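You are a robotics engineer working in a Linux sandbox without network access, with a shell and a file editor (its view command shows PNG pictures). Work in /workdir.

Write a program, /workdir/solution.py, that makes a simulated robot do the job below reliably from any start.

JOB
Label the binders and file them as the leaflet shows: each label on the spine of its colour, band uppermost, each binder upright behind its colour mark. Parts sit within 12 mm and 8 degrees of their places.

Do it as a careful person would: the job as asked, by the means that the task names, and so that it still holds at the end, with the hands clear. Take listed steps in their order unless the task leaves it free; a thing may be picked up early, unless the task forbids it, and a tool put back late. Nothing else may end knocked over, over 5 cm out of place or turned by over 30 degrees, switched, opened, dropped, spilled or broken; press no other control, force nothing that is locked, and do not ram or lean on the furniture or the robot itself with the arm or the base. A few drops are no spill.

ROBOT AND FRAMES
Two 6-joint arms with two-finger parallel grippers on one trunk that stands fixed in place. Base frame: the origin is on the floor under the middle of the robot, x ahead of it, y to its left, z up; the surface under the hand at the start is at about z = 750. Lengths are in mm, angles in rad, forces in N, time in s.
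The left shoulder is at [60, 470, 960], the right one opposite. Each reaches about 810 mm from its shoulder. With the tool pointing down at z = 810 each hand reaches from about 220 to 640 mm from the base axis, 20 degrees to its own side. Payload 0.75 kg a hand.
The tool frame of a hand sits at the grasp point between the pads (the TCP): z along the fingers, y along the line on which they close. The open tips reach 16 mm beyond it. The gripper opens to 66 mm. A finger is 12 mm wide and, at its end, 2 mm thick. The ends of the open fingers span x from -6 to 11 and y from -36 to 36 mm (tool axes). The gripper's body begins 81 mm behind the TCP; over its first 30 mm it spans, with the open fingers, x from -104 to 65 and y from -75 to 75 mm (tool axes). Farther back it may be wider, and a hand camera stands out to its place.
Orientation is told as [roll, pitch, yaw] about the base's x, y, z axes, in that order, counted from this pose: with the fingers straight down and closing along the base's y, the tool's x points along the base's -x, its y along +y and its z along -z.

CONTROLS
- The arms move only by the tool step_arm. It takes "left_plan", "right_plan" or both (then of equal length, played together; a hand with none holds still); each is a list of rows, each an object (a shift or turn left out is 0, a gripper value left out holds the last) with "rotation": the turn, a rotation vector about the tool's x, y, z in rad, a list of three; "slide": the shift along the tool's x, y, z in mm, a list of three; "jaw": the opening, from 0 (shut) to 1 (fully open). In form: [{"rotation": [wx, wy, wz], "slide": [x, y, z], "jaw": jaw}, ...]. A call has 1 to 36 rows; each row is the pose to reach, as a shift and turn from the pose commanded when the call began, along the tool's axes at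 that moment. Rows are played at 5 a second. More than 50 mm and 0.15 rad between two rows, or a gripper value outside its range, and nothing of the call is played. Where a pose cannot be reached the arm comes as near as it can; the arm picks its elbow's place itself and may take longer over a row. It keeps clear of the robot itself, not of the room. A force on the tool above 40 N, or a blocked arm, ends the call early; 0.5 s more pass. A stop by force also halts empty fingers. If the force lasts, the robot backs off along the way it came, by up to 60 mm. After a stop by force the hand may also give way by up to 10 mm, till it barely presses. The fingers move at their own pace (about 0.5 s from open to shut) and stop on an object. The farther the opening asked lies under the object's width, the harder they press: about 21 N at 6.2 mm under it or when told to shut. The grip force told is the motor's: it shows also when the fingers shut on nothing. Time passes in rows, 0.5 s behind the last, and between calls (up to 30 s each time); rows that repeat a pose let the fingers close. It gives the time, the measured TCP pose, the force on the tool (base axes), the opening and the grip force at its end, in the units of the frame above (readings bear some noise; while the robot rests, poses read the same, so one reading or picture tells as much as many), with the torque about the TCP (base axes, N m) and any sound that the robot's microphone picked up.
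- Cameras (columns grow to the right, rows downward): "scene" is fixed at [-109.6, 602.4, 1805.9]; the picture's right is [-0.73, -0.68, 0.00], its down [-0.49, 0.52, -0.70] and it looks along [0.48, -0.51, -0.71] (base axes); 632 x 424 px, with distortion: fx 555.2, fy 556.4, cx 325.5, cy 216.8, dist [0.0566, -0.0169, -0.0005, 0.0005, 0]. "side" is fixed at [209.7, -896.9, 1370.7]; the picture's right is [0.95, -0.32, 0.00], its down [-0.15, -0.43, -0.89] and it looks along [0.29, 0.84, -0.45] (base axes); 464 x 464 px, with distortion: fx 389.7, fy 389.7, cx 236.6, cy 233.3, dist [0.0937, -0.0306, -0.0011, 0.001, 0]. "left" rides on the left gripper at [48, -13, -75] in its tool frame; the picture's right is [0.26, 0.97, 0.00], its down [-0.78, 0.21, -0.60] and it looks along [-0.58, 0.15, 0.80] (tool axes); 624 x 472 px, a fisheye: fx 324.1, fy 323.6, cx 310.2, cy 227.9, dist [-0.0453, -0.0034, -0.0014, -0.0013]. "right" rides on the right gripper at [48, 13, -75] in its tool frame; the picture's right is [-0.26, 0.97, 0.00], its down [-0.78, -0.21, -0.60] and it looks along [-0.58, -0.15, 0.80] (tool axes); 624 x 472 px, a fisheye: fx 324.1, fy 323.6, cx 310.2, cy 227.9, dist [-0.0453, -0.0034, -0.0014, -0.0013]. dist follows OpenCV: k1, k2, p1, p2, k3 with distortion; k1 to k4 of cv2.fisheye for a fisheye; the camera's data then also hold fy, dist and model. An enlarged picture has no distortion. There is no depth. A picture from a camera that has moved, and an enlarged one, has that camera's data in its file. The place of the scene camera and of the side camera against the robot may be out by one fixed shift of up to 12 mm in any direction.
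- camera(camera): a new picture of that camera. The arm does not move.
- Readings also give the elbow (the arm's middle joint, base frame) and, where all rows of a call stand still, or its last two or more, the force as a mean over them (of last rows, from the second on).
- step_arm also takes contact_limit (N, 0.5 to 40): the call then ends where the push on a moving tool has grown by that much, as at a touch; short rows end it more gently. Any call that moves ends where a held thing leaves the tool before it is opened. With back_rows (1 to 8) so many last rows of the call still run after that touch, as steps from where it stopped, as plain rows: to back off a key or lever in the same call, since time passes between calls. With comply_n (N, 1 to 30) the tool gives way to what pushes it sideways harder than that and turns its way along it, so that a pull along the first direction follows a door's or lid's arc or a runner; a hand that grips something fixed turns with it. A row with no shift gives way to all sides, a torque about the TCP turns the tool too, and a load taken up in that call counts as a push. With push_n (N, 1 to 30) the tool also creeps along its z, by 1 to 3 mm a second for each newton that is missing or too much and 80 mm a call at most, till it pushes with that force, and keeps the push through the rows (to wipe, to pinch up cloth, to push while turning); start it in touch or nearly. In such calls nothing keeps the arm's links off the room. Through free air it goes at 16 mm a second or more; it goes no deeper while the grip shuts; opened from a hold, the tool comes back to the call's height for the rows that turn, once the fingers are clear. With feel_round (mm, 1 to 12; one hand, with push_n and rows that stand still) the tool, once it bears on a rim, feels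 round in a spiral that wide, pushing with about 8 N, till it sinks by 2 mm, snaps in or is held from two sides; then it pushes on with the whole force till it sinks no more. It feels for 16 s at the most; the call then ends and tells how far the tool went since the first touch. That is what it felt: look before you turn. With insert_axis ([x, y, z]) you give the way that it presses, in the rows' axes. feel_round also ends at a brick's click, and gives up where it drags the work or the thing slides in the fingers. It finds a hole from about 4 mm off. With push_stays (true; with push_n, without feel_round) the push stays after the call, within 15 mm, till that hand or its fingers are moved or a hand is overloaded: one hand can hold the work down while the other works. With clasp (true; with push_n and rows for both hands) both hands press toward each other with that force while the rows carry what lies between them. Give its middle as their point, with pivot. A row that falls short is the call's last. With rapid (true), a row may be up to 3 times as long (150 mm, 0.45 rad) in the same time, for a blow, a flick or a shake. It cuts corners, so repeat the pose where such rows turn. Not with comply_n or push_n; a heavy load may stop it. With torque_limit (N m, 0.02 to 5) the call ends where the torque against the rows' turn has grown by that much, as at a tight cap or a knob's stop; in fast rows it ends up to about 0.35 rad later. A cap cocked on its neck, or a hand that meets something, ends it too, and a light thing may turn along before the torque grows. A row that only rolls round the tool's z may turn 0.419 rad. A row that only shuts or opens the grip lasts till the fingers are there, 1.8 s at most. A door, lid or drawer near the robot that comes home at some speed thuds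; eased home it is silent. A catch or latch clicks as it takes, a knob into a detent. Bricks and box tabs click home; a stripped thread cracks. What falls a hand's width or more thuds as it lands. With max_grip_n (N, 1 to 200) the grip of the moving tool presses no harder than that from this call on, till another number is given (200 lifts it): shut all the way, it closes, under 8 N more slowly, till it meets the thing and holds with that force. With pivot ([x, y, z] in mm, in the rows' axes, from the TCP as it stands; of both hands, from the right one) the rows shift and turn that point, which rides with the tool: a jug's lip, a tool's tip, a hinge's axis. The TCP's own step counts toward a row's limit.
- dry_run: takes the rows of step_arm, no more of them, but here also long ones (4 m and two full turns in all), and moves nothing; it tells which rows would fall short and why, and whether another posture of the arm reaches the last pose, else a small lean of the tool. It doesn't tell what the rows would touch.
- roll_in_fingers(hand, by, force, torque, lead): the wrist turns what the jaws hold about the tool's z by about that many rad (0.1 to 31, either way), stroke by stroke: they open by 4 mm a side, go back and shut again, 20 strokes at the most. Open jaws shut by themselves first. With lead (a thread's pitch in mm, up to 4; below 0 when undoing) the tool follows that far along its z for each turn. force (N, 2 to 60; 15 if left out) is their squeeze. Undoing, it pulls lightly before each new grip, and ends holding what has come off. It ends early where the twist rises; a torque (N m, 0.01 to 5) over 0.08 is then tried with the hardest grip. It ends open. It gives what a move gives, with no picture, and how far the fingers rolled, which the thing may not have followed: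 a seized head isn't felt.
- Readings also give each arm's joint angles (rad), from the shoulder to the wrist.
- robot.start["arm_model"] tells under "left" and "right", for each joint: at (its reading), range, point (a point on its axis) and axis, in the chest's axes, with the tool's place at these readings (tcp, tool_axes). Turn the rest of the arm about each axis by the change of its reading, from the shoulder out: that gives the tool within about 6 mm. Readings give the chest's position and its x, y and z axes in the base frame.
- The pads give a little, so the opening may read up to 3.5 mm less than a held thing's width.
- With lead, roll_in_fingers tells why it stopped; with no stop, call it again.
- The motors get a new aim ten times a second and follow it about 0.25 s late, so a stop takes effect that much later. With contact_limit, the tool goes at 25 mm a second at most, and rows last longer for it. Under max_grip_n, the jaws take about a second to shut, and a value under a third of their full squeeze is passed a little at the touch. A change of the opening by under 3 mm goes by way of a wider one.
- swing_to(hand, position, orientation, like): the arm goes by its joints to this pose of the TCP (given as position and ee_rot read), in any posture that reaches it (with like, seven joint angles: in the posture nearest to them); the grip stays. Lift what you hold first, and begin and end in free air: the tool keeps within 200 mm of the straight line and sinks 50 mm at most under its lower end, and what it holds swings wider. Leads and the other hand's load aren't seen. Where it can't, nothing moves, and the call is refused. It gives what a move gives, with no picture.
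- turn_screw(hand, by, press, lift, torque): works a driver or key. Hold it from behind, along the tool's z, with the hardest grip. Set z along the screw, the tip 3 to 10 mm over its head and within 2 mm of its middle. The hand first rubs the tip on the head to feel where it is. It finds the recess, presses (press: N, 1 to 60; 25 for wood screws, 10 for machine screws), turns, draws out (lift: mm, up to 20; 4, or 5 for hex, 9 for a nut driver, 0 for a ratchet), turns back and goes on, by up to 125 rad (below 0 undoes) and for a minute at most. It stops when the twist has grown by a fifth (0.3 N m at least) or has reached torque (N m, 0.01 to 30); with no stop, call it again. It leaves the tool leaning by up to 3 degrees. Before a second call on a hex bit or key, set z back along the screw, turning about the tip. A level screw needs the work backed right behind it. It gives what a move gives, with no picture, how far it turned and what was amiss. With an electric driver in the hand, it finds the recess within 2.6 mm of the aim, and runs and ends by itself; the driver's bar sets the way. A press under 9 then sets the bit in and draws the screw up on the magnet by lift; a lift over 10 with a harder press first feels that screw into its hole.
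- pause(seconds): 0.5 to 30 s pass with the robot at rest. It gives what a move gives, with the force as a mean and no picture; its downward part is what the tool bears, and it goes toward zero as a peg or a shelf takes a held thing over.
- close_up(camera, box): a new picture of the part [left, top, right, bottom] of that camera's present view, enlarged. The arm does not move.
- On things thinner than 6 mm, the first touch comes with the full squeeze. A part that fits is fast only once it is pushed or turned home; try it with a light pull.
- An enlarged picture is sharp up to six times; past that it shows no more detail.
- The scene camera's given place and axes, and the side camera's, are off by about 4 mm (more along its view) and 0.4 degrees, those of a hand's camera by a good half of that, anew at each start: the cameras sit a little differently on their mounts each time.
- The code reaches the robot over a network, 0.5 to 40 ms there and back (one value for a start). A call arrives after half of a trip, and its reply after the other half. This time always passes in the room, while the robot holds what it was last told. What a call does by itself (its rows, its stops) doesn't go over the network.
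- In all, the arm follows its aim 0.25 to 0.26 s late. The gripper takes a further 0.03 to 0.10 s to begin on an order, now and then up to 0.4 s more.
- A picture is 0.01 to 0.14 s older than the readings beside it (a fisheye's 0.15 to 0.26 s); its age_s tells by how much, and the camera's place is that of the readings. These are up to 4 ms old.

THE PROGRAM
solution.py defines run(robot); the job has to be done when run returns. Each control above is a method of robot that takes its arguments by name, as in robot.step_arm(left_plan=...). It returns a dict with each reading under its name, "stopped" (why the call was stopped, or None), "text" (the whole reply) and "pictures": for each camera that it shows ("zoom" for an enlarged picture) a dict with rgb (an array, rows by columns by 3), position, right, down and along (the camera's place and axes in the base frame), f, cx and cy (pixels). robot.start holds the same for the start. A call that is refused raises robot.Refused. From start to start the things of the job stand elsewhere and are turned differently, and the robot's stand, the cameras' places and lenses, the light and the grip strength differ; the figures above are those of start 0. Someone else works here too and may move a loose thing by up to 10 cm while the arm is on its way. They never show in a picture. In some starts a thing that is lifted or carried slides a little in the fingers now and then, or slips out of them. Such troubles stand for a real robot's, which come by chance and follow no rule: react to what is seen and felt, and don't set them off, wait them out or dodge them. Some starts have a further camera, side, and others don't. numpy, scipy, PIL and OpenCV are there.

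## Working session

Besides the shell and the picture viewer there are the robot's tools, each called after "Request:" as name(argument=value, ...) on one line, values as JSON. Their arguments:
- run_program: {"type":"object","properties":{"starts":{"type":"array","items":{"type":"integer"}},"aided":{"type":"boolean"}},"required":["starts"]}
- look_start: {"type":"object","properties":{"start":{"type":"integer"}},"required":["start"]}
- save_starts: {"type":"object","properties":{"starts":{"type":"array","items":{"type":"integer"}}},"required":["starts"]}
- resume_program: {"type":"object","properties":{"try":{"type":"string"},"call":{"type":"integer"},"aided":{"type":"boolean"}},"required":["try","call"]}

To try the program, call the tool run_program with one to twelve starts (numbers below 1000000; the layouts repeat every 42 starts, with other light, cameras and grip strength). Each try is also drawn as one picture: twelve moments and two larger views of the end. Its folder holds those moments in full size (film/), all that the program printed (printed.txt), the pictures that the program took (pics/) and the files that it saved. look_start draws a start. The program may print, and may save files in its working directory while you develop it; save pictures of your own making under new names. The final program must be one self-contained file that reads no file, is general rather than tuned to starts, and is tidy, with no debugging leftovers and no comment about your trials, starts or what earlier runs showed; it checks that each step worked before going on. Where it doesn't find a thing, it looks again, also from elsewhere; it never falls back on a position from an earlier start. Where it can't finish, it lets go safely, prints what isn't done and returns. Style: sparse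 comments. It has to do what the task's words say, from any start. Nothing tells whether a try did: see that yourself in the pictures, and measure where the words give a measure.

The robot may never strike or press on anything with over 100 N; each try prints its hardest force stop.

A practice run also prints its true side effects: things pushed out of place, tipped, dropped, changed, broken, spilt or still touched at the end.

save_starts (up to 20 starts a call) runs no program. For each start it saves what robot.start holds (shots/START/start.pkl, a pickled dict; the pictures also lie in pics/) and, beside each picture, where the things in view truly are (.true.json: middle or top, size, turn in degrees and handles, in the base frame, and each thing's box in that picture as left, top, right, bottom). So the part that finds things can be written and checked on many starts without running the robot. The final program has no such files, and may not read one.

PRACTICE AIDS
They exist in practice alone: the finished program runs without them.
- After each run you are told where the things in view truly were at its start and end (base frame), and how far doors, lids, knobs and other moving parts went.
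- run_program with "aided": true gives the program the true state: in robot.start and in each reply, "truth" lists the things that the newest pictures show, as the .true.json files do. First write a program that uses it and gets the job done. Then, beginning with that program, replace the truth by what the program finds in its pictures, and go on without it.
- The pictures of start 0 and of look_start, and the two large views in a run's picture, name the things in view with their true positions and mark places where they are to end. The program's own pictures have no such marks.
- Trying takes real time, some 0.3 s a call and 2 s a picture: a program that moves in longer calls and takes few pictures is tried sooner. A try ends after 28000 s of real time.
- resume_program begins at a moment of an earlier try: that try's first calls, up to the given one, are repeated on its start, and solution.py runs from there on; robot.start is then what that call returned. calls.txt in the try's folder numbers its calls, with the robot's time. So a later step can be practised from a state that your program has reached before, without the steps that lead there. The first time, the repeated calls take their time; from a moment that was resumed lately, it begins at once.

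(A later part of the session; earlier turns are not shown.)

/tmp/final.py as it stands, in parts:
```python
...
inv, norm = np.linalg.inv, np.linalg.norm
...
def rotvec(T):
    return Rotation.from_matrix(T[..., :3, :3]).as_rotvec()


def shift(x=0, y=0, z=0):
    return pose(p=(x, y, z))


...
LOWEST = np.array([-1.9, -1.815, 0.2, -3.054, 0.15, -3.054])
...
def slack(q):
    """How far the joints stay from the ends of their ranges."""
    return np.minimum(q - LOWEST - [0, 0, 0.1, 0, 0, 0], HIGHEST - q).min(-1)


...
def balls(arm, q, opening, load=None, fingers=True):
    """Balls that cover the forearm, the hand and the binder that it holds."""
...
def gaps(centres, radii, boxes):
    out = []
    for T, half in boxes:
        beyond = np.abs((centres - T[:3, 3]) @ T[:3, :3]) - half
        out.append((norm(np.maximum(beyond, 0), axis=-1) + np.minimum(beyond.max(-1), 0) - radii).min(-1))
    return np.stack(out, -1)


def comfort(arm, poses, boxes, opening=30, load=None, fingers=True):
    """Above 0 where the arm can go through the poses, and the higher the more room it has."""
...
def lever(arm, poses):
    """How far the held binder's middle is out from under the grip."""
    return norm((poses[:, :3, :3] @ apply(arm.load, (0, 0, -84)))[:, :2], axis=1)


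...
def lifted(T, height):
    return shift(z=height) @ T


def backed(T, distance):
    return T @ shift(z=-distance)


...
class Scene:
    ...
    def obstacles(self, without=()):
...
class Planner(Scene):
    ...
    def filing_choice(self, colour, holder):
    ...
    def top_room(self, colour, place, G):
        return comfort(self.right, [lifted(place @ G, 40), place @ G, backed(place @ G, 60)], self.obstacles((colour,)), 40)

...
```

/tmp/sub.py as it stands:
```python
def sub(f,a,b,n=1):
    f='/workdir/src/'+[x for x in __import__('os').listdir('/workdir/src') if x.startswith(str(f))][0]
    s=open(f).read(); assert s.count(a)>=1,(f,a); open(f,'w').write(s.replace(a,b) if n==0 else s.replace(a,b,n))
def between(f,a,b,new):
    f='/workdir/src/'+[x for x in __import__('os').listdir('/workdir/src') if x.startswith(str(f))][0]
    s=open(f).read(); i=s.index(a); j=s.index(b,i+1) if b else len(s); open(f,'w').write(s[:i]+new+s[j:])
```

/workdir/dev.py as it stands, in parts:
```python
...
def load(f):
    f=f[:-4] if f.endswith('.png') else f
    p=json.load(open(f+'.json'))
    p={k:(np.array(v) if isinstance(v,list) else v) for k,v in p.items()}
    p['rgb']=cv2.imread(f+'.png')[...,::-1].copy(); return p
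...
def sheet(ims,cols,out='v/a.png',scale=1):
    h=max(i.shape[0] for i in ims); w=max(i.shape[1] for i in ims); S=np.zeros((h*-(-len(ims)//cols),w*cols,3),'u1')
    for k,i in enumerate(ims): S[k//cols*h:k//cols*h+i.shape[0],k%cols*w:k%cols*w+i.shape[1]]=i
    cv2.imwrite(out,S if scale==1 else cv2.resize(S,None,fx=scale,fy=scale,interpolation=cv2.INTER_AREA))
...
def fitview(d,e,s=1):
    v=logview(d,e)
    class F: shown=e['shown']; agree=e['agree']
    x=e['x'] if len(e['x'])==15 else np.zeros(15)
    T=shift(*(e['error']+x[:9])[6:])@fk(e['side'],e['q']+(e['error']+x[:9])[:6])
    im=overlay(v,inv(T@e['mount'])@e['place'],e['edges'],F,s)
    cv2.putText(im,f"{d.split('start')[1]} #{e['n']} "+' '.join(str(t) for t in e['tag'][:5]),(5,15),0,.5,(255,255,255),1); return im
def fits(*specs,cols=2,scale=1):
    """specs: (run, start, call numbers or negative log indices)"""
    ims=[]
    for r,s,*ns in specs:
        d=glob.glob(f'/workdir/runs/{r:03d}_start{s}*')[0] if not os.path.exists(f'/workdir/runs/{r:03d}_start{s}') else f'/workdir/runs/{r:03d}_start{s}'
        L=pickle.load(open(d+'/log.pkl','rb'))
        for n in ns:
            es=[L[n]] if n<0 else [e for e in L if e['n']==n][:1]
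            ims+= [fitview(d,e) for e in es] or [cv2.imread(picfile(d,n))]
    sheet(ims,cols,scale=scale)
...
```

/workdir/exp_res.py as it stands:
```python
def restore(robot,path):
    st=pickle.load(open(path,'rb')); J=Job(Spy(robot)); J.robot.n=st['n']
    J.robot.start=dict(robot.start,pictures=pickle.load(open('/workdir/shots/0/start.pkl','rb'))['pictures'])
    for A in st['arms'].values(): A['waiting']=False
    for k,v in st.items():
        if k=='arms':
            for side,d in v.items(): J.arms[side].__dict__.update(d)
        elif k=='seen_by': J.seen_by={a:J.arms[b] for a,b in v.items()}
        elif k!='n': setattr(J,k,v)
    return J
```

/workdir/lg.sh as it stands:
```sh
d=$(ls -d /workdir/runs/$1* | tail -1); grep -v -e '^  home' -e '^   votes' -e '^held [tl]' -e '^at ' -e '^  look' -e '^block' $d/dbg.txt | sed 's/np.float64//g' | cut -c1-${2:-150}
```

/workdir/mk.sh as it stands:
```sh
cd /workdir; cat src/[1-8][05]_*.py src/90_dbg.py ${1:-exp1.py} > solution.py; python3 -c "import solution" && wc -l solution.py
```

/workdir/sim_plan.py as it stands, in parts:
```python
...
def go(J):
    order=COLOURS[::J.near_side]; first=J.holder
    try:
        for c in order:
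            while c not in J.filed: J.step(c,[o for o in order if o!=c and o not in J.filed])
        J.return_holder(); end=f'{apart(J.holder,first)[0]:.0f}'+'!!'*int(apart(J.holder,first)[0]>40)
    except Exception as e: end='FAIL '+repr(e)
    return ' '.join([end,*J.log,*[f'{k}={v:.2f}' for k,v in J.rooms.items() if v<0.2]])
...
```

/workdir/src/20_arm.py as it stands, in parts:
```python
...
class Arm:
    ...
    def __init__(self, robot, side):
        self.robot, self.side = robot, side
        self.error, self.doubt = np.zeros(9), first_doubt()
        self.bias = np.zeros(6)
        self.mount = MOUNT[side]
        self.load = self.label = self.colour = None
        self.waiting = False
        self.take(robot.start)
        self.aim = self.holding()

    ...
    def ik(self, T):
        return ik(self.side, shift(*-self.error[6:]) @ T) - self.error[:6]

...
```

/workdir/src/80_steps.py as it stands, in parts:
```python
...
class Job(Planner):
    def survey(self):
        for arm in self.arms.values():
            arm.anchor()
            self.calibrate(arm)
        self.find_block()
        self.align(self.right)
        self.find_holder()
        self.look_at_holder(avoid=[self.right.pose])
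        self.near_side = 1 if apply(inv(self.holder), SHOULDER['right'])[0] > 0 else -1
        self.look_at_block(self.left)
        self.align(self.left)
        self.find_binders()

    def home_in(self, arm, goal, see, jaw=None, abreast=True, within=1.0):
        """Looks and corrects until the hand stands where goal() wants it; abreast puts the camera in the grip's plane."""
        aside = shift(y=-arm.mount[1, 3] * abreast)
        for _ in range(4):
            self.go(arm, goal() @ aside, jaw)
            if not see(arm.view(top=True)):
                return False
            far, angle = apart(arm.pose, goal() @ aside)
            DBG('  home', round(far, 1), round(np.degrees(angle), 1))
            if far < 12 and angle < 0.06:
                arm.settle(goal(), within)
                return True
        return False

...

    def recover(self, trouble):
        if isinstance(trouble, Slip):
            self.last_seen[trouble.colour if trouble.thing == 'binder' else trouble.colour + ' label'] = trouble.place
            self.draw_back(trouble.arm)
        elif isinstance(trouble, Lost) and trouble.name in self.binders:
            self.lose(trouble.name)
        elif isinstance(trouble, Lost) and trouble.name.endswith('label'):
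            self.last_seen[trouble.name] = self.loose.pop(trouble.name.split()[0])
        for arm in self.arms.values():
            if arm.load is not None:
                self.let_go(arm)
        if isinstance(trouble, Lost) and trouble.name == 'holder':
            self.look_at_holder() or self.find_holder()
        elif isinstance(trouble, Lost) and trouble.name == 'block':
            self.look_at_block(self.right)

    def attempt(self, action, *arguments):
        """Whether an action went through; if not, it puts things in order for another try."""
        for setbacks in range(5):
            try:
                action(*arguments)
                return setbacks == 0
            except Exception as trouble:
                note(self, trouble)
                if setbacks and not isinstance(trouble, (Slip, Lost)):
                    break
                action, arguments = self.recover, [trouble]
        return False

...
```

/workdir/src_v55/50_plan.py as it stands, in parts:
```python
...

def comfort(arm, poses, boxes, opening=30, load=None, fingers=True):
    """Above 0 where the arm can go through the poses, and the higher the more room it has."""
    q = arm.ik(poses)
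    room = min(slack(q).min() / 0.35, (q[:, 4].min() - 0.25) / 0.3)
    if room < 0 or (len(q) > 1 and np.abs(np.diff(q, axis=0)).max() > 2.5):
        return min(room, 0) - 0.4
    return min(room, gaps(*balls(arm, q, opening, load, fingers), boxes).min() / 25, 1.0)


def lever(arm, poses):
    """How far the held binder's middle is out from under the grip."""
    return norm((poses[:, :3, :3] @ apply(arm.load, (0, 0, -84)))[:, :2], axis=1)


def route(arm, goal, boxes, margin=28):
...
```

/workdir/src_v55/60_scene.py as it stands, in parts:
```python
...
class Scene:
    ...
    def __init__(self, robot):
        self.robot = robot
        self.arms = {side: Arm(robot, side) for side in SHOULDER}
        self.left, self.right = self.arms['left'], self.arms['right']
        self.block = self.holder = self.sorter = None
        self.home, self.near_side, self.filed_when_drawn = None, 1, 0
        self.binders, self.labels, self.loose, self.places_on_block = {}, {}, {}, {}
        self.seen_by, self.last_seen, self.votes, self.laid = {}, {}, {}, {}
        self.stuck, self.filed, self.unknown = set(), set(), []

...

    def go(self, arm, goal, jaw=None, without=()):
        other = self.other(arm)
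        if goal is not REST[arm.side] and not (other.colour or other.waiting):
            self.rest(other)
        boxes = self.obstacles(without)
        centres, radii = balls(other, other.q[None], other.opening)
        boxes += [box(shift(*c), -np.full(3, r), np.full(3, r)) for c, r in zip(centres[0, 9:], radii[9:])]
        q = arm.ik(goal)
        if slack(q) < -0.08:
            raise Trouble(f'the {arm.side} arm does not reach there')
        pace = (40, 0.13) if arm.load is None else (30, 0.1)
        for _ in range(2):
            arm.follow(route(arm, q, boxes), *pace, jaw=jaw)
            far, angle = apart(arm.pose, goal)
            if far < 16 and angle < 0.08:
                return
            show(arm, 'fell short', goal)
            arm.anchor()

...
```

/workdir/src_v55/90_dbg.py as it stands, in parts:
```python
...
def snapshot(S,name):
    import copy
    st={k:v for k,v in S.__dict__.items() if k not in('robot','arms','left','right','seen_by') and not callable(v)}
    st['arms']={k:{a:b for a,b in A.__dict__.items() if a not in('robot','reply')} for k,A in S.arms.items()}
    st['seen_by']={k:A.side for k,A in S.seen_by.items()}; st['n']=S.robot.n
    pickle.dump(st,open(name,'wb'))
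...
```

```bash
cd /workdir; bash lg.sh 055_start54 170 | grep -v -e '^   at l' -e '^pressed' -e '^label' -e '^holder' | sed -n '10,75p'; grep -n -B3 -A2 'call 804' runs/055_start54/dbg.txt | head -12 | cut -c1-200
```

```text
binder orange 21 159 0.85 32 85 0 | err [5.5 3.1] -0.5 #34
===== orange 
drag 0.9187268462921747 [ 562.1 -328.2] [ 473.7 -384.8] -0.0 
dragged r 62.3 [ 380.7 -439.1  814. ] e [2.4 2.6 0.7] 0.4 F [10.   1.1  0.2] o 2.9 29.2   
   true ('binder holder', [476.0, -383.0, 845.0], 32.0, 0) 
station 0.7032813300899704 [250. -60.] -95.0 
binder orange 4 87 0.95 0 24 0 | err [4.1 2.2] -0.4 #52
!!!!! the orange binder slipped out of the fingers step>bring>carry>slide>follow>send>heed>check_hold call 58 
   at r 77.4 [ 329.8 -469.6 1180.4]  F [ 0.1  0.3 -4.8] o 65.7 0.1   
binder orange 21 151 0.97 32 77 0 | err [9.6 3.9] -0.6 #64
station 0.7016761750671288 [250. -60.] -95.0 
binder orange 4 86 0.95 0 24 0 | err [7.  3.3] -0.4 #67
down l 121.0 [251.4 -61.9 917.3] e [ 1.3 -2.8  5. ] 0.7 F [ 2.5 -2.1  8.8] o 21.4 29.3   
binder orange 4 111 0.94 1 24 2 | err [6.  4.5] -1.0 #84
   true ('orange spine label', [505.0, 7.0, 810.0], -111.0, 0) ('orange binder', [245.0, -65.0, 834.0], 176.0, 90) 
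binder orange 4 43 1.0 0 10 0 | err [5.7 3.3] -0.8 #98
over spine l 147.4 [247.8 -78.8 940.9] e [-1.1 -0.1  0.2] 0.3 F [-2.1  5.4 -0.8] o 17.4 6.7   
binder orange 10 157 1.0 32 48 0 | err [1.4 1.8] 0.1 #109
binder orange 4 157 0.99 32 49 0 | err [1.9 3.3] 1.0 #129
   true ('orange spine label', [240.0, -106.0, 918.0], 175.0, 0) ('orange binder', [244.0, -68.0, 834.0], 175.0, 90) 
stand [ 370. -152.  972.] 140.0 
binder orange 4 109 0.96 0 70 0 | err [1.  0.8] 1.3 #132
down r 212.5 [ 407.8 -183.   961.7] e [-0.1  0.7  2.3] 0.8 F [2.4 1.3 5.3] o 21.4 29.0   
upright orange 4 223 0.76 1 [ 369.9 -152.5]  #152
   true ('orange spine label', [434.0, -206.0, 899.0], 50.0, 90) ('orange binder', [369.0, -153.0, 861.0], 50.0, 0) 
filing 0.9629473284875248 -60.10018867790191 -60.0 [(-14, 209), (-14, 127), (-14, 52)] 
upright orange 4 134 1.0 1 [ 368.3 -151.1]  #155
   true ('orange binder', [562.0, -350.0, 1073.0], 31.0, 0) ('binder holder', [476.0, -383.0, 845.0], 32.0, 0) 
entering r 250.4 [ 523.7 -276.9 1014.7] e [ 0.9  1.3 -1.2] 0.8 F [-3.  -3.2 -5.2] o 21.4 28.8   
down r 253.3 [ 524.8 -278.3  969. ] e [0.4 2.4 2.1] 0.8 F [-2.8 -1.2  3.3] o 21.6 29.0   
filed orange 169 206 
   true ('orange binder', [559.0, -332.0, 867.0], 32.0, 0) ('binder holder', [476.0, -383.0, 845.0], 32.0, 0) ('orange spine label', [604.0, -402.0, 905.0], 32.0, 90) 
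===== purple 
station 0.6912546418722667 [250. -60.] -95.0 
binder purple 4 91 0.98 0 27 1 | err [3.7 3.2] -0.3 #192
down l 283.8 [250.1 -61.4 912.2] e [ 0.1 -1.7  3.9] 0.7 F [-0.5 -1.6  7. ] o 21.4 29.3   
binder purple 4 113 0.96 3 26 1 | err [6.3 4.6] -0.9 #210
   true ('purple spine label', [518.0, 41.0, 810.0], -111.0, 0) ('purple binder', [243.0, -65.0, 834.0], 176.0, 90) 
binder purple 4 38 1.0 0 10 0 | err [6.2 3.5] -0.8 #224
over spine l 308.9 [245.3 -80.5 942.9] e [-2.   0.3  2.2] 0.4 F [-5.5 10.2 -2.2] o 17.6 5.5   
binder purple 10 156 1.0 32 48 0 | err [2.2 1.5] -0.2 #234
binder purple 4 159 1.0 32 50 0 | err [2.9 3.7] 0.7 #254
   true ('purple spine label', [237.0, -105.0, 918.0], 175.0, 0) ('purple binder', [242.0, -68.0, 834.0], 175.0, 90) 
stand [370. -40. 972.] 140.0 
binder purple 4 75 0.71 0 48 0 | err [3.  1.4] 0.9 #257
down r 371.9 [408.7 -69.3 958. ] e [0.9 2.4 1.2] 0.5 F [4.5 1.4 5. ] o 21.4 29.3   
upright purple 4 259 0.89 0 [370.4 -40.3]  #277
   true ('purple spine label', [436.0, -92.0, 899.0], 50.0, 90) ('purple binder', [370.0, -40.0, 861.0], 50.0, 0) 
filing 0.7194358418692965 -7.533856947338123 -15.0 [(-84, 142), (-60, 87), (-40, 50)] 
!!!!! the right arm does not reach there step>file>grip_binder>home_in>go call 277 
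   at r 378.9 [ 329.7 -131.  1085.4]  F [5.8 6.  3.4] o 65.9 0.1   
filing 0.7194358418692965 -7.533856947338123 -15.0 [(-84, 142), (-60, 87), (-40, 50)] 
!!!!! the right arm does not reach there step>file>grip_binder>home_in>go call 277 
   at r 378.9 [ 329.7 -131.  1085.4]  F [5.8 6.  3.4] o 65.9 0.1   
filing 0.7194358418692965 -7.533856947338123 -15.0 [(-84, 142), (-60, 87), (-40, 50)] 
!!!!! the right arm does not reach there step>file>grip_binder>home_in>go call 277 
   at r 378.9 [ 329.7 -131.  1085.4]  F [5.8 6.  3.4] o 65.9 0.1   
filing 0.7194358418692965 -7.533856947338123 -15.0 [(-84, 142), (-60, 87), (-40, 50)] 
!!!!! the right arm does not reach there step>file>grip_binder>home_in>go call 277 
   at r 378.9 [ 329.7 -131.  1085.4]  F [5.8 6.  3.4] o 65.9 0.1   
filing 0.7194358418692965 -7.533856947338123 -15.0 [(-84, 142), (-60, 87), (-40, 50)] 
!!!!! the right arm does not reach there step>file>grip_binder>home_in>go call 277 
   at r 378.9 [ 329.7 -131.  1085.4]  F [5.8 6.  3.4] o 65.9 0.1   
===== green 
station -0.07281047479042002 [ 280. -100.] -95.0 
binder green 4 87 0.98 0 27 1 | err [4.7 3.4] -0.3 #281
345-===== orange 
346-===== purple 
347-filing 0.6103740075703021 -7.533856947338123 -15.0 [(-84, 142), (-60, 87), (-40, 50)] 
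348:!!!!! the right arm does not reach there step>file>grip_binder>home_in>go call 804 
349-   at l 972.2 [ 330.5  428.3 1169. ]  F [ 4.9 -1.   3.7] o 49.8 0.1   
350-   at r 1075.8 [ 403.  -431.6 1015.6]  F [-0.7 -0.3 -4.5] o 26.5 0.0   
351-filing 0.6103740075703021 -7.533856947338123 -15.0 [(-84, 142), (-60, 87), (-40, 50)] 
352:!!!!! the right arm does not reach there step>file>grip_binder>home_in>go call 804 
353-   at l 972.2 [ 330.5  428.3 1169. ]  F [ 4.9 -1.   3.7] o 49.8 0.1   
354-   at r 1075.8 [ 403.  -431.6 1015.6]  F [-0.7 -0.3 -4.5] o 26.5 0.0   
355-filing 0.6103740075703021 -7.533856947338123 -15.0 [(-84, 142), (-60, 87), (-40, 50)] 
356:!!!!! the right arm does not reach there step>file>grip_binder>home_in>go call 804 
```

```bash
cd /workdir && cat > /tmp/p1.py <<'E'
import sys; sys.path.insert(0,'/workdir')
from dev import *
import pickle
exec(open('/workdir/exp_res.py').read())
class R: start=pickle.load(open('/workdir/shots/0/start.pkl','rb')); Refused=Exception
S=restore(R,'/workdir/runs/055_start54/state277.pkl'); c='purple'; A=S.right
r,_,G,e=S.filing_choice(c,S.holder); B=S.binders[c]; print(r,S.top_room(c,B,G))
for T in (lifted(B@G,40),B@G,backed(B@G,60),backed(B@G,60)@shift(y=-12.65),backed(B@G,60)@shift(y=-6)): print(A.ik(T)*100,slack(A.ik(T)))
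E
python3 /tmp/p1.py
```

```text
0.7194358418692965 0.7354114036639513
[ 102.5   70.2   71.5  -18.7  176.8 -151.7] 0.4147476620909635
[ 102.5   68.3   88.3  -18.2  162.4 -147.8] 0.5390501563027109
[ 105.3   75.4   55.7  -19.3  187.7 -151.7] 0.25739399128238294
[ 104.8   94.3   19.4  -21.3  204.4 -157.4] -0.1062287460970048
[ 105.1   81.8   43.6  -19.8  193.2 -153.6] 0.13579518596890625
```

```bash
cd /workdir && cat > /tmp/e11.py <<'E'
exec(open('/tmp/sub.py').read())
between(50,"def comfort(","def lever(",'''def comfort(arm, poses, boxes, opening=30, load=None, fingers=True):
    """Above 0 where the arm can go through the poses; the higher the more room it has, and lower where it failed before."""
    poses, q = np.asarray(poses), arm.ik(poses)
    room = min(slack(q).min() / 0.35, (q[:, 4].min() - 0.25) / 0.3, 2.5 * (q[:, 2].min() - LOWEST[2]) ** 2)
    if room < 0 or (len(q) > 1 and np.abs(np.diff(q, axis=0)).max() > 2.5):
        return min(room, 0) - 0.4
    room = min(room, gaps(*balls(arm, q, opening, load, fingers), boxes).min() / 25, 1.0)
    for T in arm.shunned:
        if ((norm(poses[:, :3, 3] - T[:3, 3], axis=1) < 45) & (norm(rotvec(inv(T) @ poses), axis=1) < 0.1)).any():
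            room = min(room, room / 2, 0.35)
    return room


''')
sub(20,"        self.waiting = False\n","        self.waiting, self.shunned = False, []\n")
sub(60,"        self.block = self.holder = self.sorter = None\n","        self.block = self.holder = self.sorter = self.last_move = None\n")
sub(60,"""        boxes = self.obstacles(without)
        centres""","""        self.last_move, boxes = (arm, goal), self.obstacles()
        centres""")
sub(60,"def go(self, arm, goal, jaw=None, without=()):","def go(self, arm, goal, jaw=None):")
sub(80,"""        aside = shift(y=-arm.mount[1, 3] * abreast)
""","""        aside = shift(y=-arm.mount[1, 3] * abreast)
        if slack(arm.ik(goal() @ aside)) < 0:
            aside = np.eye(4)
""")
sub(80,"""    def recover(self, trouble):
        if isinstance(trouble, Slip):""","""    def recover(self, trouble):
        if self.last_move and not isinstance(trouble, Slip):
            arm, goal = self.last_move
            arm.shunned.append(goal)
        if isinstance(trouble, Slip):""")
sub(80,"""        for setbacks in range(5):
            try:""","""        self.last_move = None
        for setbacks in range(5):
            try:""")
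sub(80,"""        for arm in self.arms.values():
            if arm.label is not None:
                self.attempt(self.put_label_back, arm)
""","""        for arm in self.arms.values():
            if arm.label is not None:
                self.attempt(self.put_label_back, arm)
            arm.shunned.clear()
""")
sub(90,"'right','seen_by')","'right','seen_by','last_move')")
E
grep -n "self.go(" src/[1-8]*.py | grep -c without; python3 /tmp/e11.py; python3 /tmp/p1.py | head -1
export OMP_NUM_THREADS=1 OPENBLAS_NUM_THREADS=1; time (python3 sim_plan.py 0 > /tmp/s0.txt &  python3 sim_plan.py 5 holder > /tmp/s1.txt; wait); paste -d'|' /tmp/s0.txt /tmp/s1.txt | grep -e FAIL -e '=' -e '!!' -e truth -e '@'
```

```text
0
0.7194358418692965 0.1316179379728121
0 28 d60@0 d40@2|0 31 [-8. 43.] d60@0 d40@2
1 21 d90@0 d75@2|1 20 [-31. -59.] d75@0 d55@1
2 21 d135@0 d122@4|2 25 [-70.  -2.] d60@0 d42@2
3 27 d45@0 d38@2|3 7 [-43. -12.]
4 13 d120@0 d96@3|4 17 [-57.  -8.] d75@0 d56@2
7 7|7 2 [-56.  14.] station=0.07 tip=0.12
8 21 d30@0 d30@0 d46@1|8 3 [-75.  -1.]
9 14 d60@0 d42@1|9 6 [-50.  -3.]
10 4 station=-0.01 label=-0.23|10 4 [-44.  42.] station=-0.01 label=-0.26
12 16 d120@0 d99@3|12 17 [-23.  38.] d120@0 d101@3
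14 1|14 15 [-12. -52.] d30@0 d15@3
15 23 d90@0 d63@3|15 22 [-56. -35.] d45@0 d21@1
16 6|16 29 [45. 11.] d30@0
18 19 d90@0 d74@3 station=0.06 label=0.06|18 17 [-72.  10.] d60@0 d43@1
19 18 d45@0 d34@1|19 15 [ 13. -49.] d75@0 d58@2
21 17 d90@0 d71@2|21 18 [23. 42.] d105@0 d84@3 station=0.19 label=0.19
23 7|23 3 [ 1. 42.] station=-0.16 label=-0.16
25 18 d150@0 d130@4|25 18 [-45. -24.] d105@0 d80@3
26 10 d75@0 d50@2|26 30 [-52.  40.] d75@0 d52@2 station=-0.01 label=-0.57
31 13 d90@0 d67@2|31 19 [-6. 46.] d30@0 d16@1
32 21 d120@0 d110@4|32 21 [-43.   3.] d105@0 d90@3
36 28 d60@0 d49@2|36 21 [ 10. -57.] d105@0 d75@4
38 1|38 1 [-17.  51.] station=-0.06 label=-0.06
real	1m50.669s
user	3m26.190s
sys	0m0.101s
```

```bash
cd /workdir && python3 strip.py /tmp/final.py; bash mk.sh
```

```text
unused local model T
unused local model T
undefined set()
2404 lines; over 130: 24 ; semicolons []
2512 solution.py
```

Request:
run_program(starts=[54,59,60,61,63], aided=true)

```text
start 54: the program ran to its end; ended at 1101 s after 813 calls; force stops 0; side effects: none; picture: runs/056_start54/film.png
truly, at the start (base frame, mm): binder holder middle [562.0, -329.0, 845.0], turned 32.0 degrees; red binder middle [507.0, 346.0, 842.0], turned -82.0 degrees; red spine label middle [531.0, 74.0, 810.0], turned -111.0 degrees; blue binder middle [488.0, 477.0, 842.0], turned -82.0 degrees; blue spine label middle [493.0, -27.0, 810.0], turned -111.0 degrees; yellow binder middle [520.0, 259.0, 842.0], turned -82.0 degrees; yellow spine label middle [544.0, 108.0, 810.0], turned -111.0 degrees; green binder middle [495.0, 433.0, 842.0], turned -82.0 degrees; green spine label middle [480.0, -60.0, 810.0], turned -111.0 degrees; purple binder middle [514.0, 302.0,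 842.0], turned -82.0 degrees; purple spine label middle [518.0, 41.0, 810.0], turned -111.0 degrees; orange binder middle [501.0, 390.0, 842.0], turned -82.0 degrees; orange spine label middle [505.0, 7.0, 810.0], turned -111.0 degrees; label block middle [536.0, 15.0, 780.0], turned -111.0 degrees; leaflet middle [698.0, 27.0, 889.0], turned -91.0 degrees; slotted sorter middle [504.0, 368.0, 775.0], turned -82.0 degrees
truly, at the end (base frame, mm): binder holder middle [540.0, -347.0, 845.0], turned 32.0 degrees; red binder middle [466.0, -391.0, 867.0], turned 32.0 degrees; red spine label middle [511.0, -462.0, 906.0], turned 32.0 degrees; blue binder middle [496.0, -371.0, 867.0], turned 32.0 degrees; blue spine label middle [539.0, -443.0, 904.0], turned 32.0 degrees; yellow binder middle [526.0, -350.0, 867.0], turned 32.0 degrees; yellow spine label middle [571.0, -421.0, 905.0], turned 32.0 degrees; green binder middle [559.0, -334.0, 867.0], turned 32.0 degrees; green spine label middle [603.0, -405.0, 904.0], turned 32.0 degrees; purple binder middle [586.0, -314.0, 867.0], turned 32.0 degrees; purple spine label middle [630.0, -385.0, 907.0], turned 32.0 degrees; orange binder middle [619.0, -298.0, 867.0], turned 32.0 degrees; orange spine label middle [664.0, -369.0, 903.0], turned 32.0 degrees
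truly, parts that move: clip box lid turns from 0 (shut) to 150 (open) degrees: -0 at the start, -0 to -0 on the way, -0 at the end
filed 6
! 2 143 orange binder slipped out of the fin; 435 holder is not where it was

start 59: the program ran to its end; ended at 971 s after 774 calls; force stops 0; side effects: none; picture: runs/056_start59/film.png
truly, at the start (base frame, mm): binder holder middle [564.0, -320.0, 845.0], turned 134.0 degrees; red binder middle [513.0, 321.0, 842.0], turned -85.0 degrees; red spine label middle [487.0, 68.0, 810.0], turned -78.0 degrees; blue binder middle [502.0, 453.0, 842.0], turned -85.0 degrees; blue spine label middle [509.0, -38.0, 810.0], turned -78.0 degrees; yellow binder middle [521.0, 234.0, 842.0], turned -85.0 degrees; yellow spine label middle [480.0, 103.0, 810.0], turned -78.0 degrees; green binder middle [506.0, 409.0, 842.0], turned -85.0 degrees; green spine label middle [516.0, -73.0, 810.0], turned -78.0 degrees; purple binder middle [517.0, 277.0, 842.0], turned -85.0 degrees; purple spine label middle [494.0, 33.0, 810.0], turned -78.0 degrees; orange binder middle [509.0, 365.0, 842.0], turned -85.0 degrees; orange spine label middle [502.0, -2.0, 810.0], turned -78.0 degrees; label block middle [523.0, 20.0, 780.0], turned -78.0 degrees; slotted sorter middle [511.0, 343.0, 775.0], turned -85.0 degrees; leaflet middle [714.0, 50.0, 889.0], turned -90.0 degrees
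truly, at the end (base frame, mm): binder holder middle [564.0, -320.0, 845.0], turned 134.0 degrees; red binder middle [627.0, -388.0, 867.0], turned 134.0 degrees; red spine label middle [687.0, -329.0, 906.0], turned 134.0 degrees; blue binder middle [604.0, -363.0, 867.0], turned 133.0 degrees; blue spine label middle [667.0, -306.0, 905.0], turned 133.0 degrees; yellow binder middle [578.0, -333.0, 867.0], turned 131.0 degrees; yellow spine label middle [641.0, -277.0, 902.0], turned 131.0 degrees; green binder middle [552.0, -306.0, 867.0], turned 132.0 degrees; green spine label middle [615.0, -249.0, 904.0], turned 132.0 degrees; purple binder middle [527.0, -279.0, 867.0], turned 131.0 degrees; purple spine label middle [590.0, -223.0, 905.0], turned 131.0 degrees; orange binder middle [506.0, -252.0, 867.0], turned 133.0 degrees; orange spine label middle [568.0, -195.0, 903.0], turned 133.0 degrees
truly, parts that move: clip box lid turns from 0 (shut) to 150 (open) degrees: -0 at the start, -0 to -0 on the way, -0 at the end
filed 6

start 60: the program ran to its end; ended at 1053 s after 791 calls; force stops 0; side effects: none; picture: runs/056_start60/film.png
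truly, at the start (base frame, mm): binder holder middle [609.0, -535.0, 845.0], turned -36.0 degrees; red binder middle [560.0, 184.0, 842.0], turned -88.0 degrees; red spine label middle [499.0, -154.0, 810.0], turned -70.0 degrees; blue binder middle [555.0, 316.0, 842.0], turned -88.0 degrees; blue spine label middle [536.0, -255.0, 810.0], turned -70.0 degrees; yellow binder middle [563.0, 96.0, 842.0], turned -88.0 degrees; yellow spine label middle [486.0, -120.0, 810.0], turned -70.0 degrees; green binder middle [556.0, 272.0, 842.0], turned -88.0 degrees; green spine label middle [548.0, -289.0, 810.0], turned -70.0 degrees; purple binder middle [561.0, 140.0, 842.0], turned -88.0 degrees; purple spine label middle [511.0, -188.0, 810.0], turned -70.0 degrees; orange binder middle [558.0, 228.0, 842.0], turned -88.0 degrees; orange spine label middle [524.0, -222.0, 810.0], turned -70.0 degrees; thumb cap middle [500.0, 640.0, 758.0], turned -90.0 degrees; lower shell middle [510.0, 453.0, 760.0], turned -90.0 degrees; battery cell middle [515.0, 900.0, 762.0], turned -90.0 degrees
truly, at the end (base frame, mm): binder holder middle [593.0, -515.0, 845.0], turned -35.0 degrees; red binder middle [519.0, -457.0, 867.0], turned -36.0 degrees; red spine label middle [469.0, -525.0, 907.0], turned -36.0 degrees; blue binder middle [547.0, -478.0, 867.0], turned -35.0 degrees; blue spine label middle [499.0, -548.0, 904.0], turned -35.0 degrees; yellow binder middle [579.0, -505.0, 867.0], turned -35.0 degrees; yellow spine label middle [531.0, -574.0, 904.0], turned -35.0 degrees; green binder middle [609.0, -525.0, 867.0], turned -33.0 degrees; green spine label middle [563.0, -595.0, 903.0], turned -33.0 degrees; purple binder middle [640.0, -549.0, 867.0],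 turned -34.0 degrees; purple spine label middle [593.0, -620.0, 904.0], turned -34.0 degrees; orange binder middle [670.0, -570.0, 867.0], turned -33.0 degrees; orange spine label middle [623.0, -640.0, 904.0], turned -33.0 degrees
truly, parts that move: clip box lid turns from 0 (shut) to 150 (open) degrees: -0 at the start, -0 to -0 on the way, -0 at the end
filed 6
! 2 290 holder is not where it was; 296 holder is not where it was

start 61: the program ran to its end; ended at 924 s after 770 calls; force stops 0; side effects: none; picture: runs/056_start61/film.png
truly, at the start (base frame, mm): binder holder middle [530.0, -379.0, 845.0], turned -177.0 degrees; red binder middle [400.0, 278.0, 842.0], turned -103.0 degrees; red spine label middle [541.0, -32.0, 810.0], turned -107.0 degrees; blue binder middle [430.0, 407.0, 842.0], turned -103.0 degrees; blue spine label middle [510.0, -135.0, 810.0], turned -107.0 degrees; yellow binder middle [380.0, 192.0, 842.0], turned -103.0 degrees; yellow spine label middle [552.0, 2.0, 810.0], turned -107.0 degrees; green binder middle [420.0, 364.0, 842.0], turned -103.0 degrees; green spine label middle [499.0, -170.0, 810.0], turned -107.0 degrees; purple binder middle [390.0, 235.0, 842.0], turned -103.0 degrees; purple spine label middle [531.0, -66.0, 810.0], turned -107.0 degrees; orange binder middle [410.0, 321.0, 842.0], turned -103.0 degrees; orange spine label middle [520.0, -101.0, 810.0], turned -107.0 degrees; slotted sorter middle [405.0, 300.0, 775.0], turned -103.0 degrees; label block middle [550.0, -91.0, 780.0], turned -107.0 degrees; leaflet middle [721.0, -35.0, 889.0], turned -92.0 degrees
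truly, at the end (base frame, mm): binder holder middle [503.0, -381.0, 845.0], turned -177.0 degrees; red binder middle [593.0, -376.0, 867.0], turned -176.0 degrees; red spine label middle [584.0, -292.0, 901.0], turned -176.0 degrees; blue binder middle [560.0, -377.0, 867.0], turned -178.0 degrees; blue spine label middle [558.0, -293.0, 903.0], turned -178.0 degrees; yellow binder middle [522.0, -382.0, 867.0], turned -177.0 degrees; yellow spine label middle [520.0, -298.0, 901.0], turned -177.0 degrees; green binder middle [485.0, -387.0, 867.0], turned -178.0 degrees; green spine label middle [482.0, -303.0, 903.0], turned -178.0 degrees; purple binder middle [450.0, -389.0, 867.0], turned -177.0 degrees; purple spine label middle [445.0, -305.0, 908.0], turned -177.0 degrees; orange binder middle [413.0, -391.0, 867.0], turned -177.0 degrees; orange spine label middle [408.0, -307.0, 904.0], turned -177.0 degrees; slotted sorter middle [405.0, 300.0, 775.0], turned -103.0 degrees; lower shell middle [460.0, 553.0, 760.0], turned -90.0 degrees
truly, parts that move: clip box lid turns from 0 (shut) to 150 (open) degrees: -0 at the start, -0 to -0 on the way, -0 at the end
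filed 6

start 63: the program ran to its end; ended at 2022 s after 1290 calls; force stops 1, the hardest at 52 N; side effects: none; picture: runs/056_start63/film.png
truly, at the start (base frame, mm): binder holder middle [547.0, -435.0, 845.0], turned 23.0 degrees; red binder middle [414.0, 231.0, 842.0], turned -115.0 degrees; red spine label middle [512.0, -46.0, 810.0], turned -67.0 degrees; blue binder middle [469.0, 351.0, 842.0], turned -115.0 degrees; blue spine label middle [553.0, -146.0, 810.0], turned -67.0 degrees; yellow binder middle [377.0, 151.0, 842.0], turned -115.0 degrees; yellow spine label middle [498.0, -13.0, 810.0], turned -67.0 degrees; green binder middle [451.0, 311.0, 842.0], turned -115.0 degrees; green spine label middle [567.0, -179.0, 810.0], turned -67.0 degrees; purple binder middle [396.0, 191.0, 842.0], turned -115.0 degrees; purple spine label middle [526.0, -80.0, 810.0], turned -67.0 degrees; orange binder middle [432.0, 271.0, 842.0], turned -115.0 degrees; orange spine label middle [539.0, -113.0, 810.0], turned -67.0 degrees; slotted sorter middle [423.0, 251.0, 775.0], turned -115.0 degrees; label block middle [556.0, -86.0, 780.0], turned -67.0 degrees; leaflet middle [712.0, -28.0, 889.0], turned -88.0 degrees
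truly, at the end (base frame, mm): binder holder middle [523.0, -431.0, 845.0], turned 25.0 degrees; red binder middle [442.0, -467.0, 867.0], turned 25.0 degrees; red spine label middle [477.0, -544.0, 906.0], turned 25.0 degrees; blue binder middle [473.0, -452.0, 867.0], turned 25.0 degrees; blue spine label middle [508.0, -529.0, 906.0], turned 25.0 degrees; yellow binder middle [509.0, -436.0, 867.0], turned 25.0 degrees; yellow spine label middle [544.0, -513.0, 904.0], turned 25.0 degrees; green binder middle [366.0, -239.0, 861.0], turned -38.0 degrees; green spine label middle [315.0, -305.0, 897.0], turned -38.0 degrees; purple binder middle [572.0, -402.0, 867.0], turned 25.0 degrees; purple spine label middle [608.0, -478.0, 904.0], turned 25.0 degrees; orange binder middle [610.0, -387.0, 867.0], turned 25.0 degrees; orange spine label middle [646.0, -463.0, 902.0], turned 25.0 degrees; lower shell middle [460.0, 554.0, 760.0], turned -90.0 degrees
truly, parts that move: clip box lid turns from 0 (shut) to 150 (open) degrees: -0 at the start, -0 to -0 on the way, -0 at the end
filed 5 the green binder is not filed
! 11 338 green binder is not where it was; 405 green binder is not where it was; 423 green binder is not where it was; 434 green binder is not where it was; 449 green binder is not where it was; 665 blue binder slipped out of the finge; 839 right arm was stopped
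```

```bash
cd /workdir; grep -n '!!!!!' runs/056_start63/dbg.txt | cut -c1-170; bash lg.sh 056_start63 165 | grep -v -e '^   at l' -e '^pressed' -e '^label' | awk '/===== green/{f=1} f{print; n++} n>62{exit}' | tail -48
```

```text
158:!!!!! the green binder is not where it was step>lay_label call 338 
203:!!!!! the green binder is not where it was step>stand_upright>carry>grip_binder call 405 
230:!!!!! the green binder is not where it was step>stand_upright>carry>grip_binder call 423 
244:!!!!! the green binder is not where it was step>stand_upright>carry>grip_binder call 434 
268:!!!!! the green binder is not where it was step>stand_upright>carry>grip_binder call 449 
358:!!!!! the blue binder slipped out of the fingers step>file>slide>follow>send>heed>check_hold call 665 
453:!!!!! the right arm was stopped step>restand>shove>slide>follow>send call 839 
695:!!!!! the green binder is not where it was step>restand>raise_binder call 1154 
746:!!!!! the green binder is not where it was step>bring>carry>grip_binder call 1205 
760:!!!!! the green binder is not where it was step>restand>carry>grip_binder call 1218 
797:!!!!! the right arm finds no free way step>file>home_in>go>route>route>route call 1277 
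   true ('green spine label', [567.0, -179.0, 810.0], -67.0, 0) ('green binder', [292.0, -24.0, 834.0], 175.0, 90) 
binder green 10 36 0.78 0 0 0 | err [ -6.6 -36.8] 0.1 #338
binder green 21 29 0.49 0 10 0 | err [ -9.  -72.6] -0.6 #338
!!!!! the green binder is not where it was step>lay_label call 338 
   at r 450.6 [264.1 -79.6 963.2]  F [1.4 2.1 3.3] o 17.4 8.2   
binder green 21 57 0.65 7 45 1 | err [ 66.7 118.4] 54.6 #348
   search -6.0 -6.0 -6.0 -6.0 -6.0 -6.0 -6.0 -6.0 
anyhow green 134 0.5 0 [281.4 -15.7 867.3] [-24.3   2.2  97. ]  #348
anyhow green 136 0.51 0 [281.7 -11.7 871.6] [-27.8   2.2  96. ]  #348
anyhow green 132 0.49 0 [281.9  -7.8 870.4] [-28.7   2.1  95.8]  #348
anyhow green 133 0.52 1 [281.8  -9.7 869.6] [26.3 -2.4 96.5]  #348
binder green 21 24 0.18 3 21 0 | err [80.1 50.8] 122.3 #351
   search -131.0 -131.0 -131.0 -131.0 -131.0 -131.0 -130.0 -130.0 
anyhow green 245 0.83 0 [290.9 -21.4 833.9] [ -0.  -0. 100.]  #351
anyhow green 202 0.94 0 [289.4 -22.5 834.1] [ -0.   0. 100.]  #354
found green [289.4 -22.5 834. ] [ -0.  -0. 100.] [ 98. -48.   0. -16.] 
   true ('green binder', [292.0, -24.0, 834.0], 175.0, 90) 
binder green 4 42 1.0 0 10 0 | err [-3.1  1.4] 0.2 #366
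over spine r 501.6 [287.7 -44.7 940.6] e [-0.1  0.1 -0.2] 0.4 F [2.9 5.  2.3] o 17.4 7.5   
binder green 4 93 1.0 0 36 0 | err [-3.3  1. ] 0.2 #376
binder green 4 94 1.0 0 36 0 | err [-3.4  1.5] 0.4 #396
   true ('green spine label', [290.0, -61.0, 918.0], 175.0, 0) ('green binder', [293.0, -25.0, 834.0], 175.0, 90) 
stand [ 370. -152.  972.] 120.0 
binder green 4 47 0.39 0 40 4 | err [-3.4 -1.4] 2.8 #399
binder green 10 83 0.69 0 51 1 | err [-9.7 -1.2] 5.1 #399
binder green 4 51 0.44 0 42 1 | err [-9.2 -0.4] 4.1 #402
binder green 10 70 0.62 0 44 0 | err [-4.6 -0.1] 1.9 #402
binder green 4 61 0.5 0 48 0 | err [-5.  -0.9] 2.5 #405
binder green 10 67 0.54 0 48 0 | err [-8. -1.] 4.0 #405
binder green 21 33 0.2 10 16 0 | err [  -5.9 -107. ] 7.3 #405
!!!!! the green binder is not where it was step>stand_upright>carry>grip_binder call 405 
   at r 536.8 [ 263.1 -180.1  902. ]  F [ 5.2  1.2 -4.9] o 40.3 0.1   
binder green 21 62 0.61 11 48 0 | err [ 70.4 142.4] 59.2 #408
   search -5.0 -5.0 -5.0 -5.0 -5.0 -5.0 -5.0 -5.0 
anyhow green 151 0.57 0 [282.7 -17.8 859.4] [18.8 -1.9 98.2]  #408
anyhow green 149 0.57 0 [282.6 -20.6 874.1] [-24.4   2.2  96.9]  #408
anyhow green 149 0.57 0 [282.5 -20.9 874.1] [-24.3   2.2  97. ]  #408
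anyhow green 148 0.56 0 [282.7 -20.4 864.6] [18.5 -2.  98.3]  #408
binder green 21 15 0.09 4 9 0 | err [49.9 48.3] 53.6 #411
   search -101.0 -101.0 -101.0 -101.0 -101.0 -101.0 -101.0 -101.0 
anyhow green 217 0.83 0 [289.5 -24.3 834. ] [  0.    0.1 100. ]  #411
anyhow green 177 0.91 0 [290.2 -24.9 834. ] [ -0.   0. 100.]  #414
found green [290.2 -24.9 834. ] [ -0.  -0. 100.] [ 64. -20. -38. -39.] 
   true ('green binder', [293.0, -25.0, 834.0], 175.0, 90) 
stand [ 370. -152.  972.] 160.0 
binder green 4 12 0.31 0 12 0 | err [-3.8 -1.1] 0.1 #417
binder green 10 46 0.66 0 38 0 | err [-26.8  12.7] 1.5 #417
binder green 4 23 0.57 0 23 0 | err [-23.9  12.1] 1.8 #420
```

View /workdir/runs/056_start63/film.png

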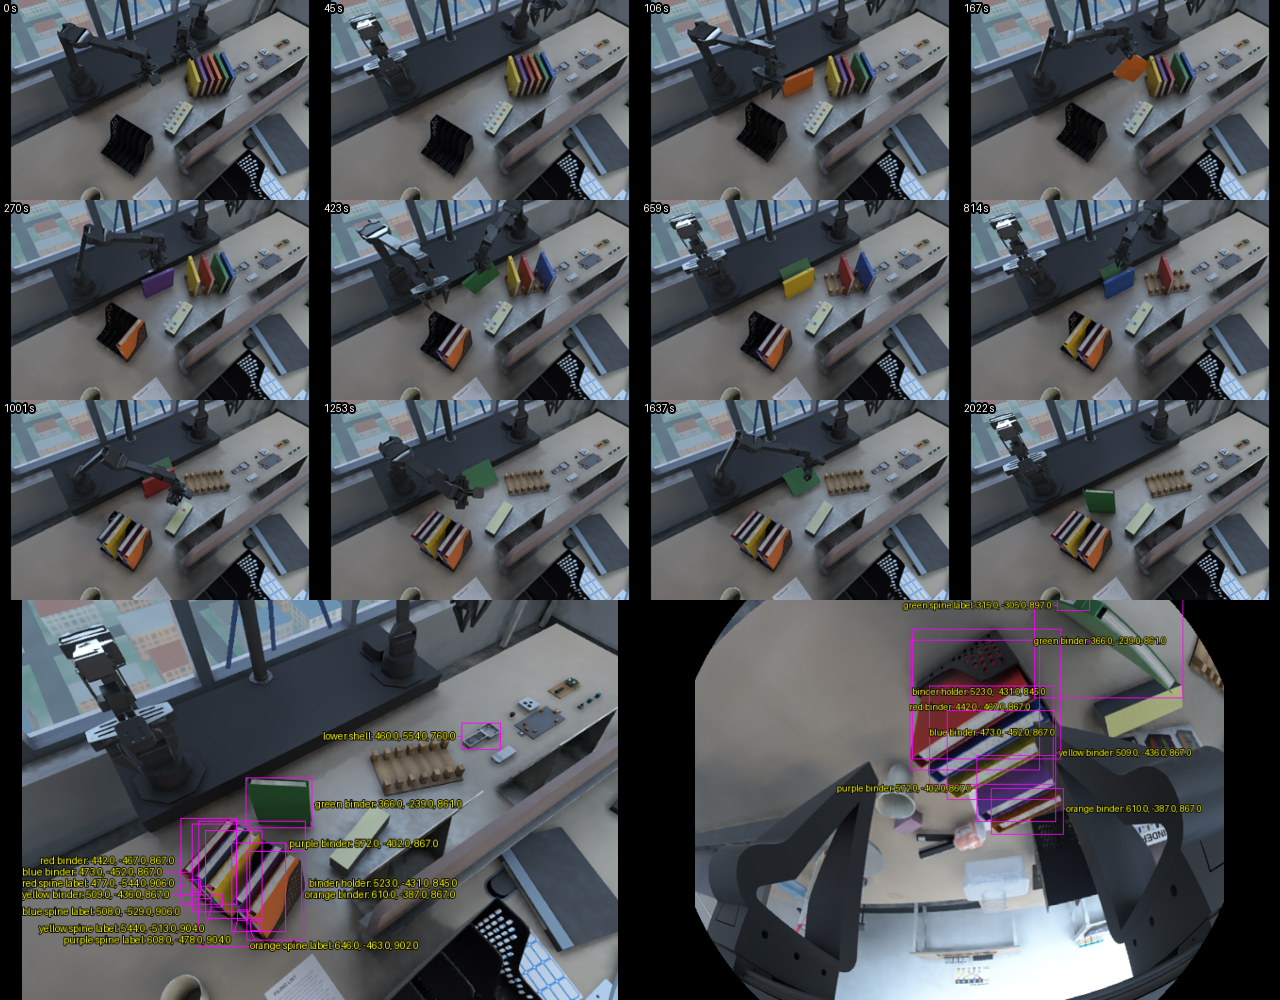

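```bash
cd /workdir && sed -n '60,80p' dev.py; python3 - <<'E'
from dev import *
d='/workdir/runs/056_start63'
L=[e for e in pickle.load(open(d+'/log.pkl','rb')) if e['tag'][0]=='binder' and e['tag'][1]=='green']
ims=[]
for n in (338,399,405,417,420,434):
    es=[e for e in L if e['n']==n]
    if es:
        im=fitview(d,es[0]); cv2.putText(im,str(n),(5,20),0,.7,(0,255,255),2); ims.append(im)
sheet(ims,3,scale=.8)
E
```

```text
    im=overlay(v,inv(T@e['mount'])@e['place'],e['edges'],F,s)
    cv2.putText(im,f"{d.split('start')[1]} #{e['n']} "+' '.join(str(t) for t in e['tag'][:5]),(5,15),0,.5,(255,255,255),1); return im
def fits(*specs,cols=2,scale=1):
    """specs: (run, start, call numbers or negative log indices)"""
    ims=[]
    for r,s,*ns in specs:
        d=glob.glob(f'/workdir/runs/{r:03d}_start{s}*')[0] if not os.path.exists(f'/workdir/runs/{r:03d}_start{s}') else f'/workdir/runs/{r:03d}_start{s}'
        L=pickle.load(open(d+'/log.pkl','rb'))
        for n in ns:
            es=[L[n]] if n<0 else [e for e in L if e['n']==n][:1]
            ims+= [fitview(d,e) for e in es] or [cv2.imread(picfile(d,n))]
    sheet(ims,cols,scale=scale)
class FA(Arm):
    def __init__(s,e):
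        s.side=e['side']; s.q=e['q']; s.error=e['error']; s.doubt=e['doubt']; s.mount=e['mount']; s.opening=e['opening']; s.load=e['load']; s.label=None
```

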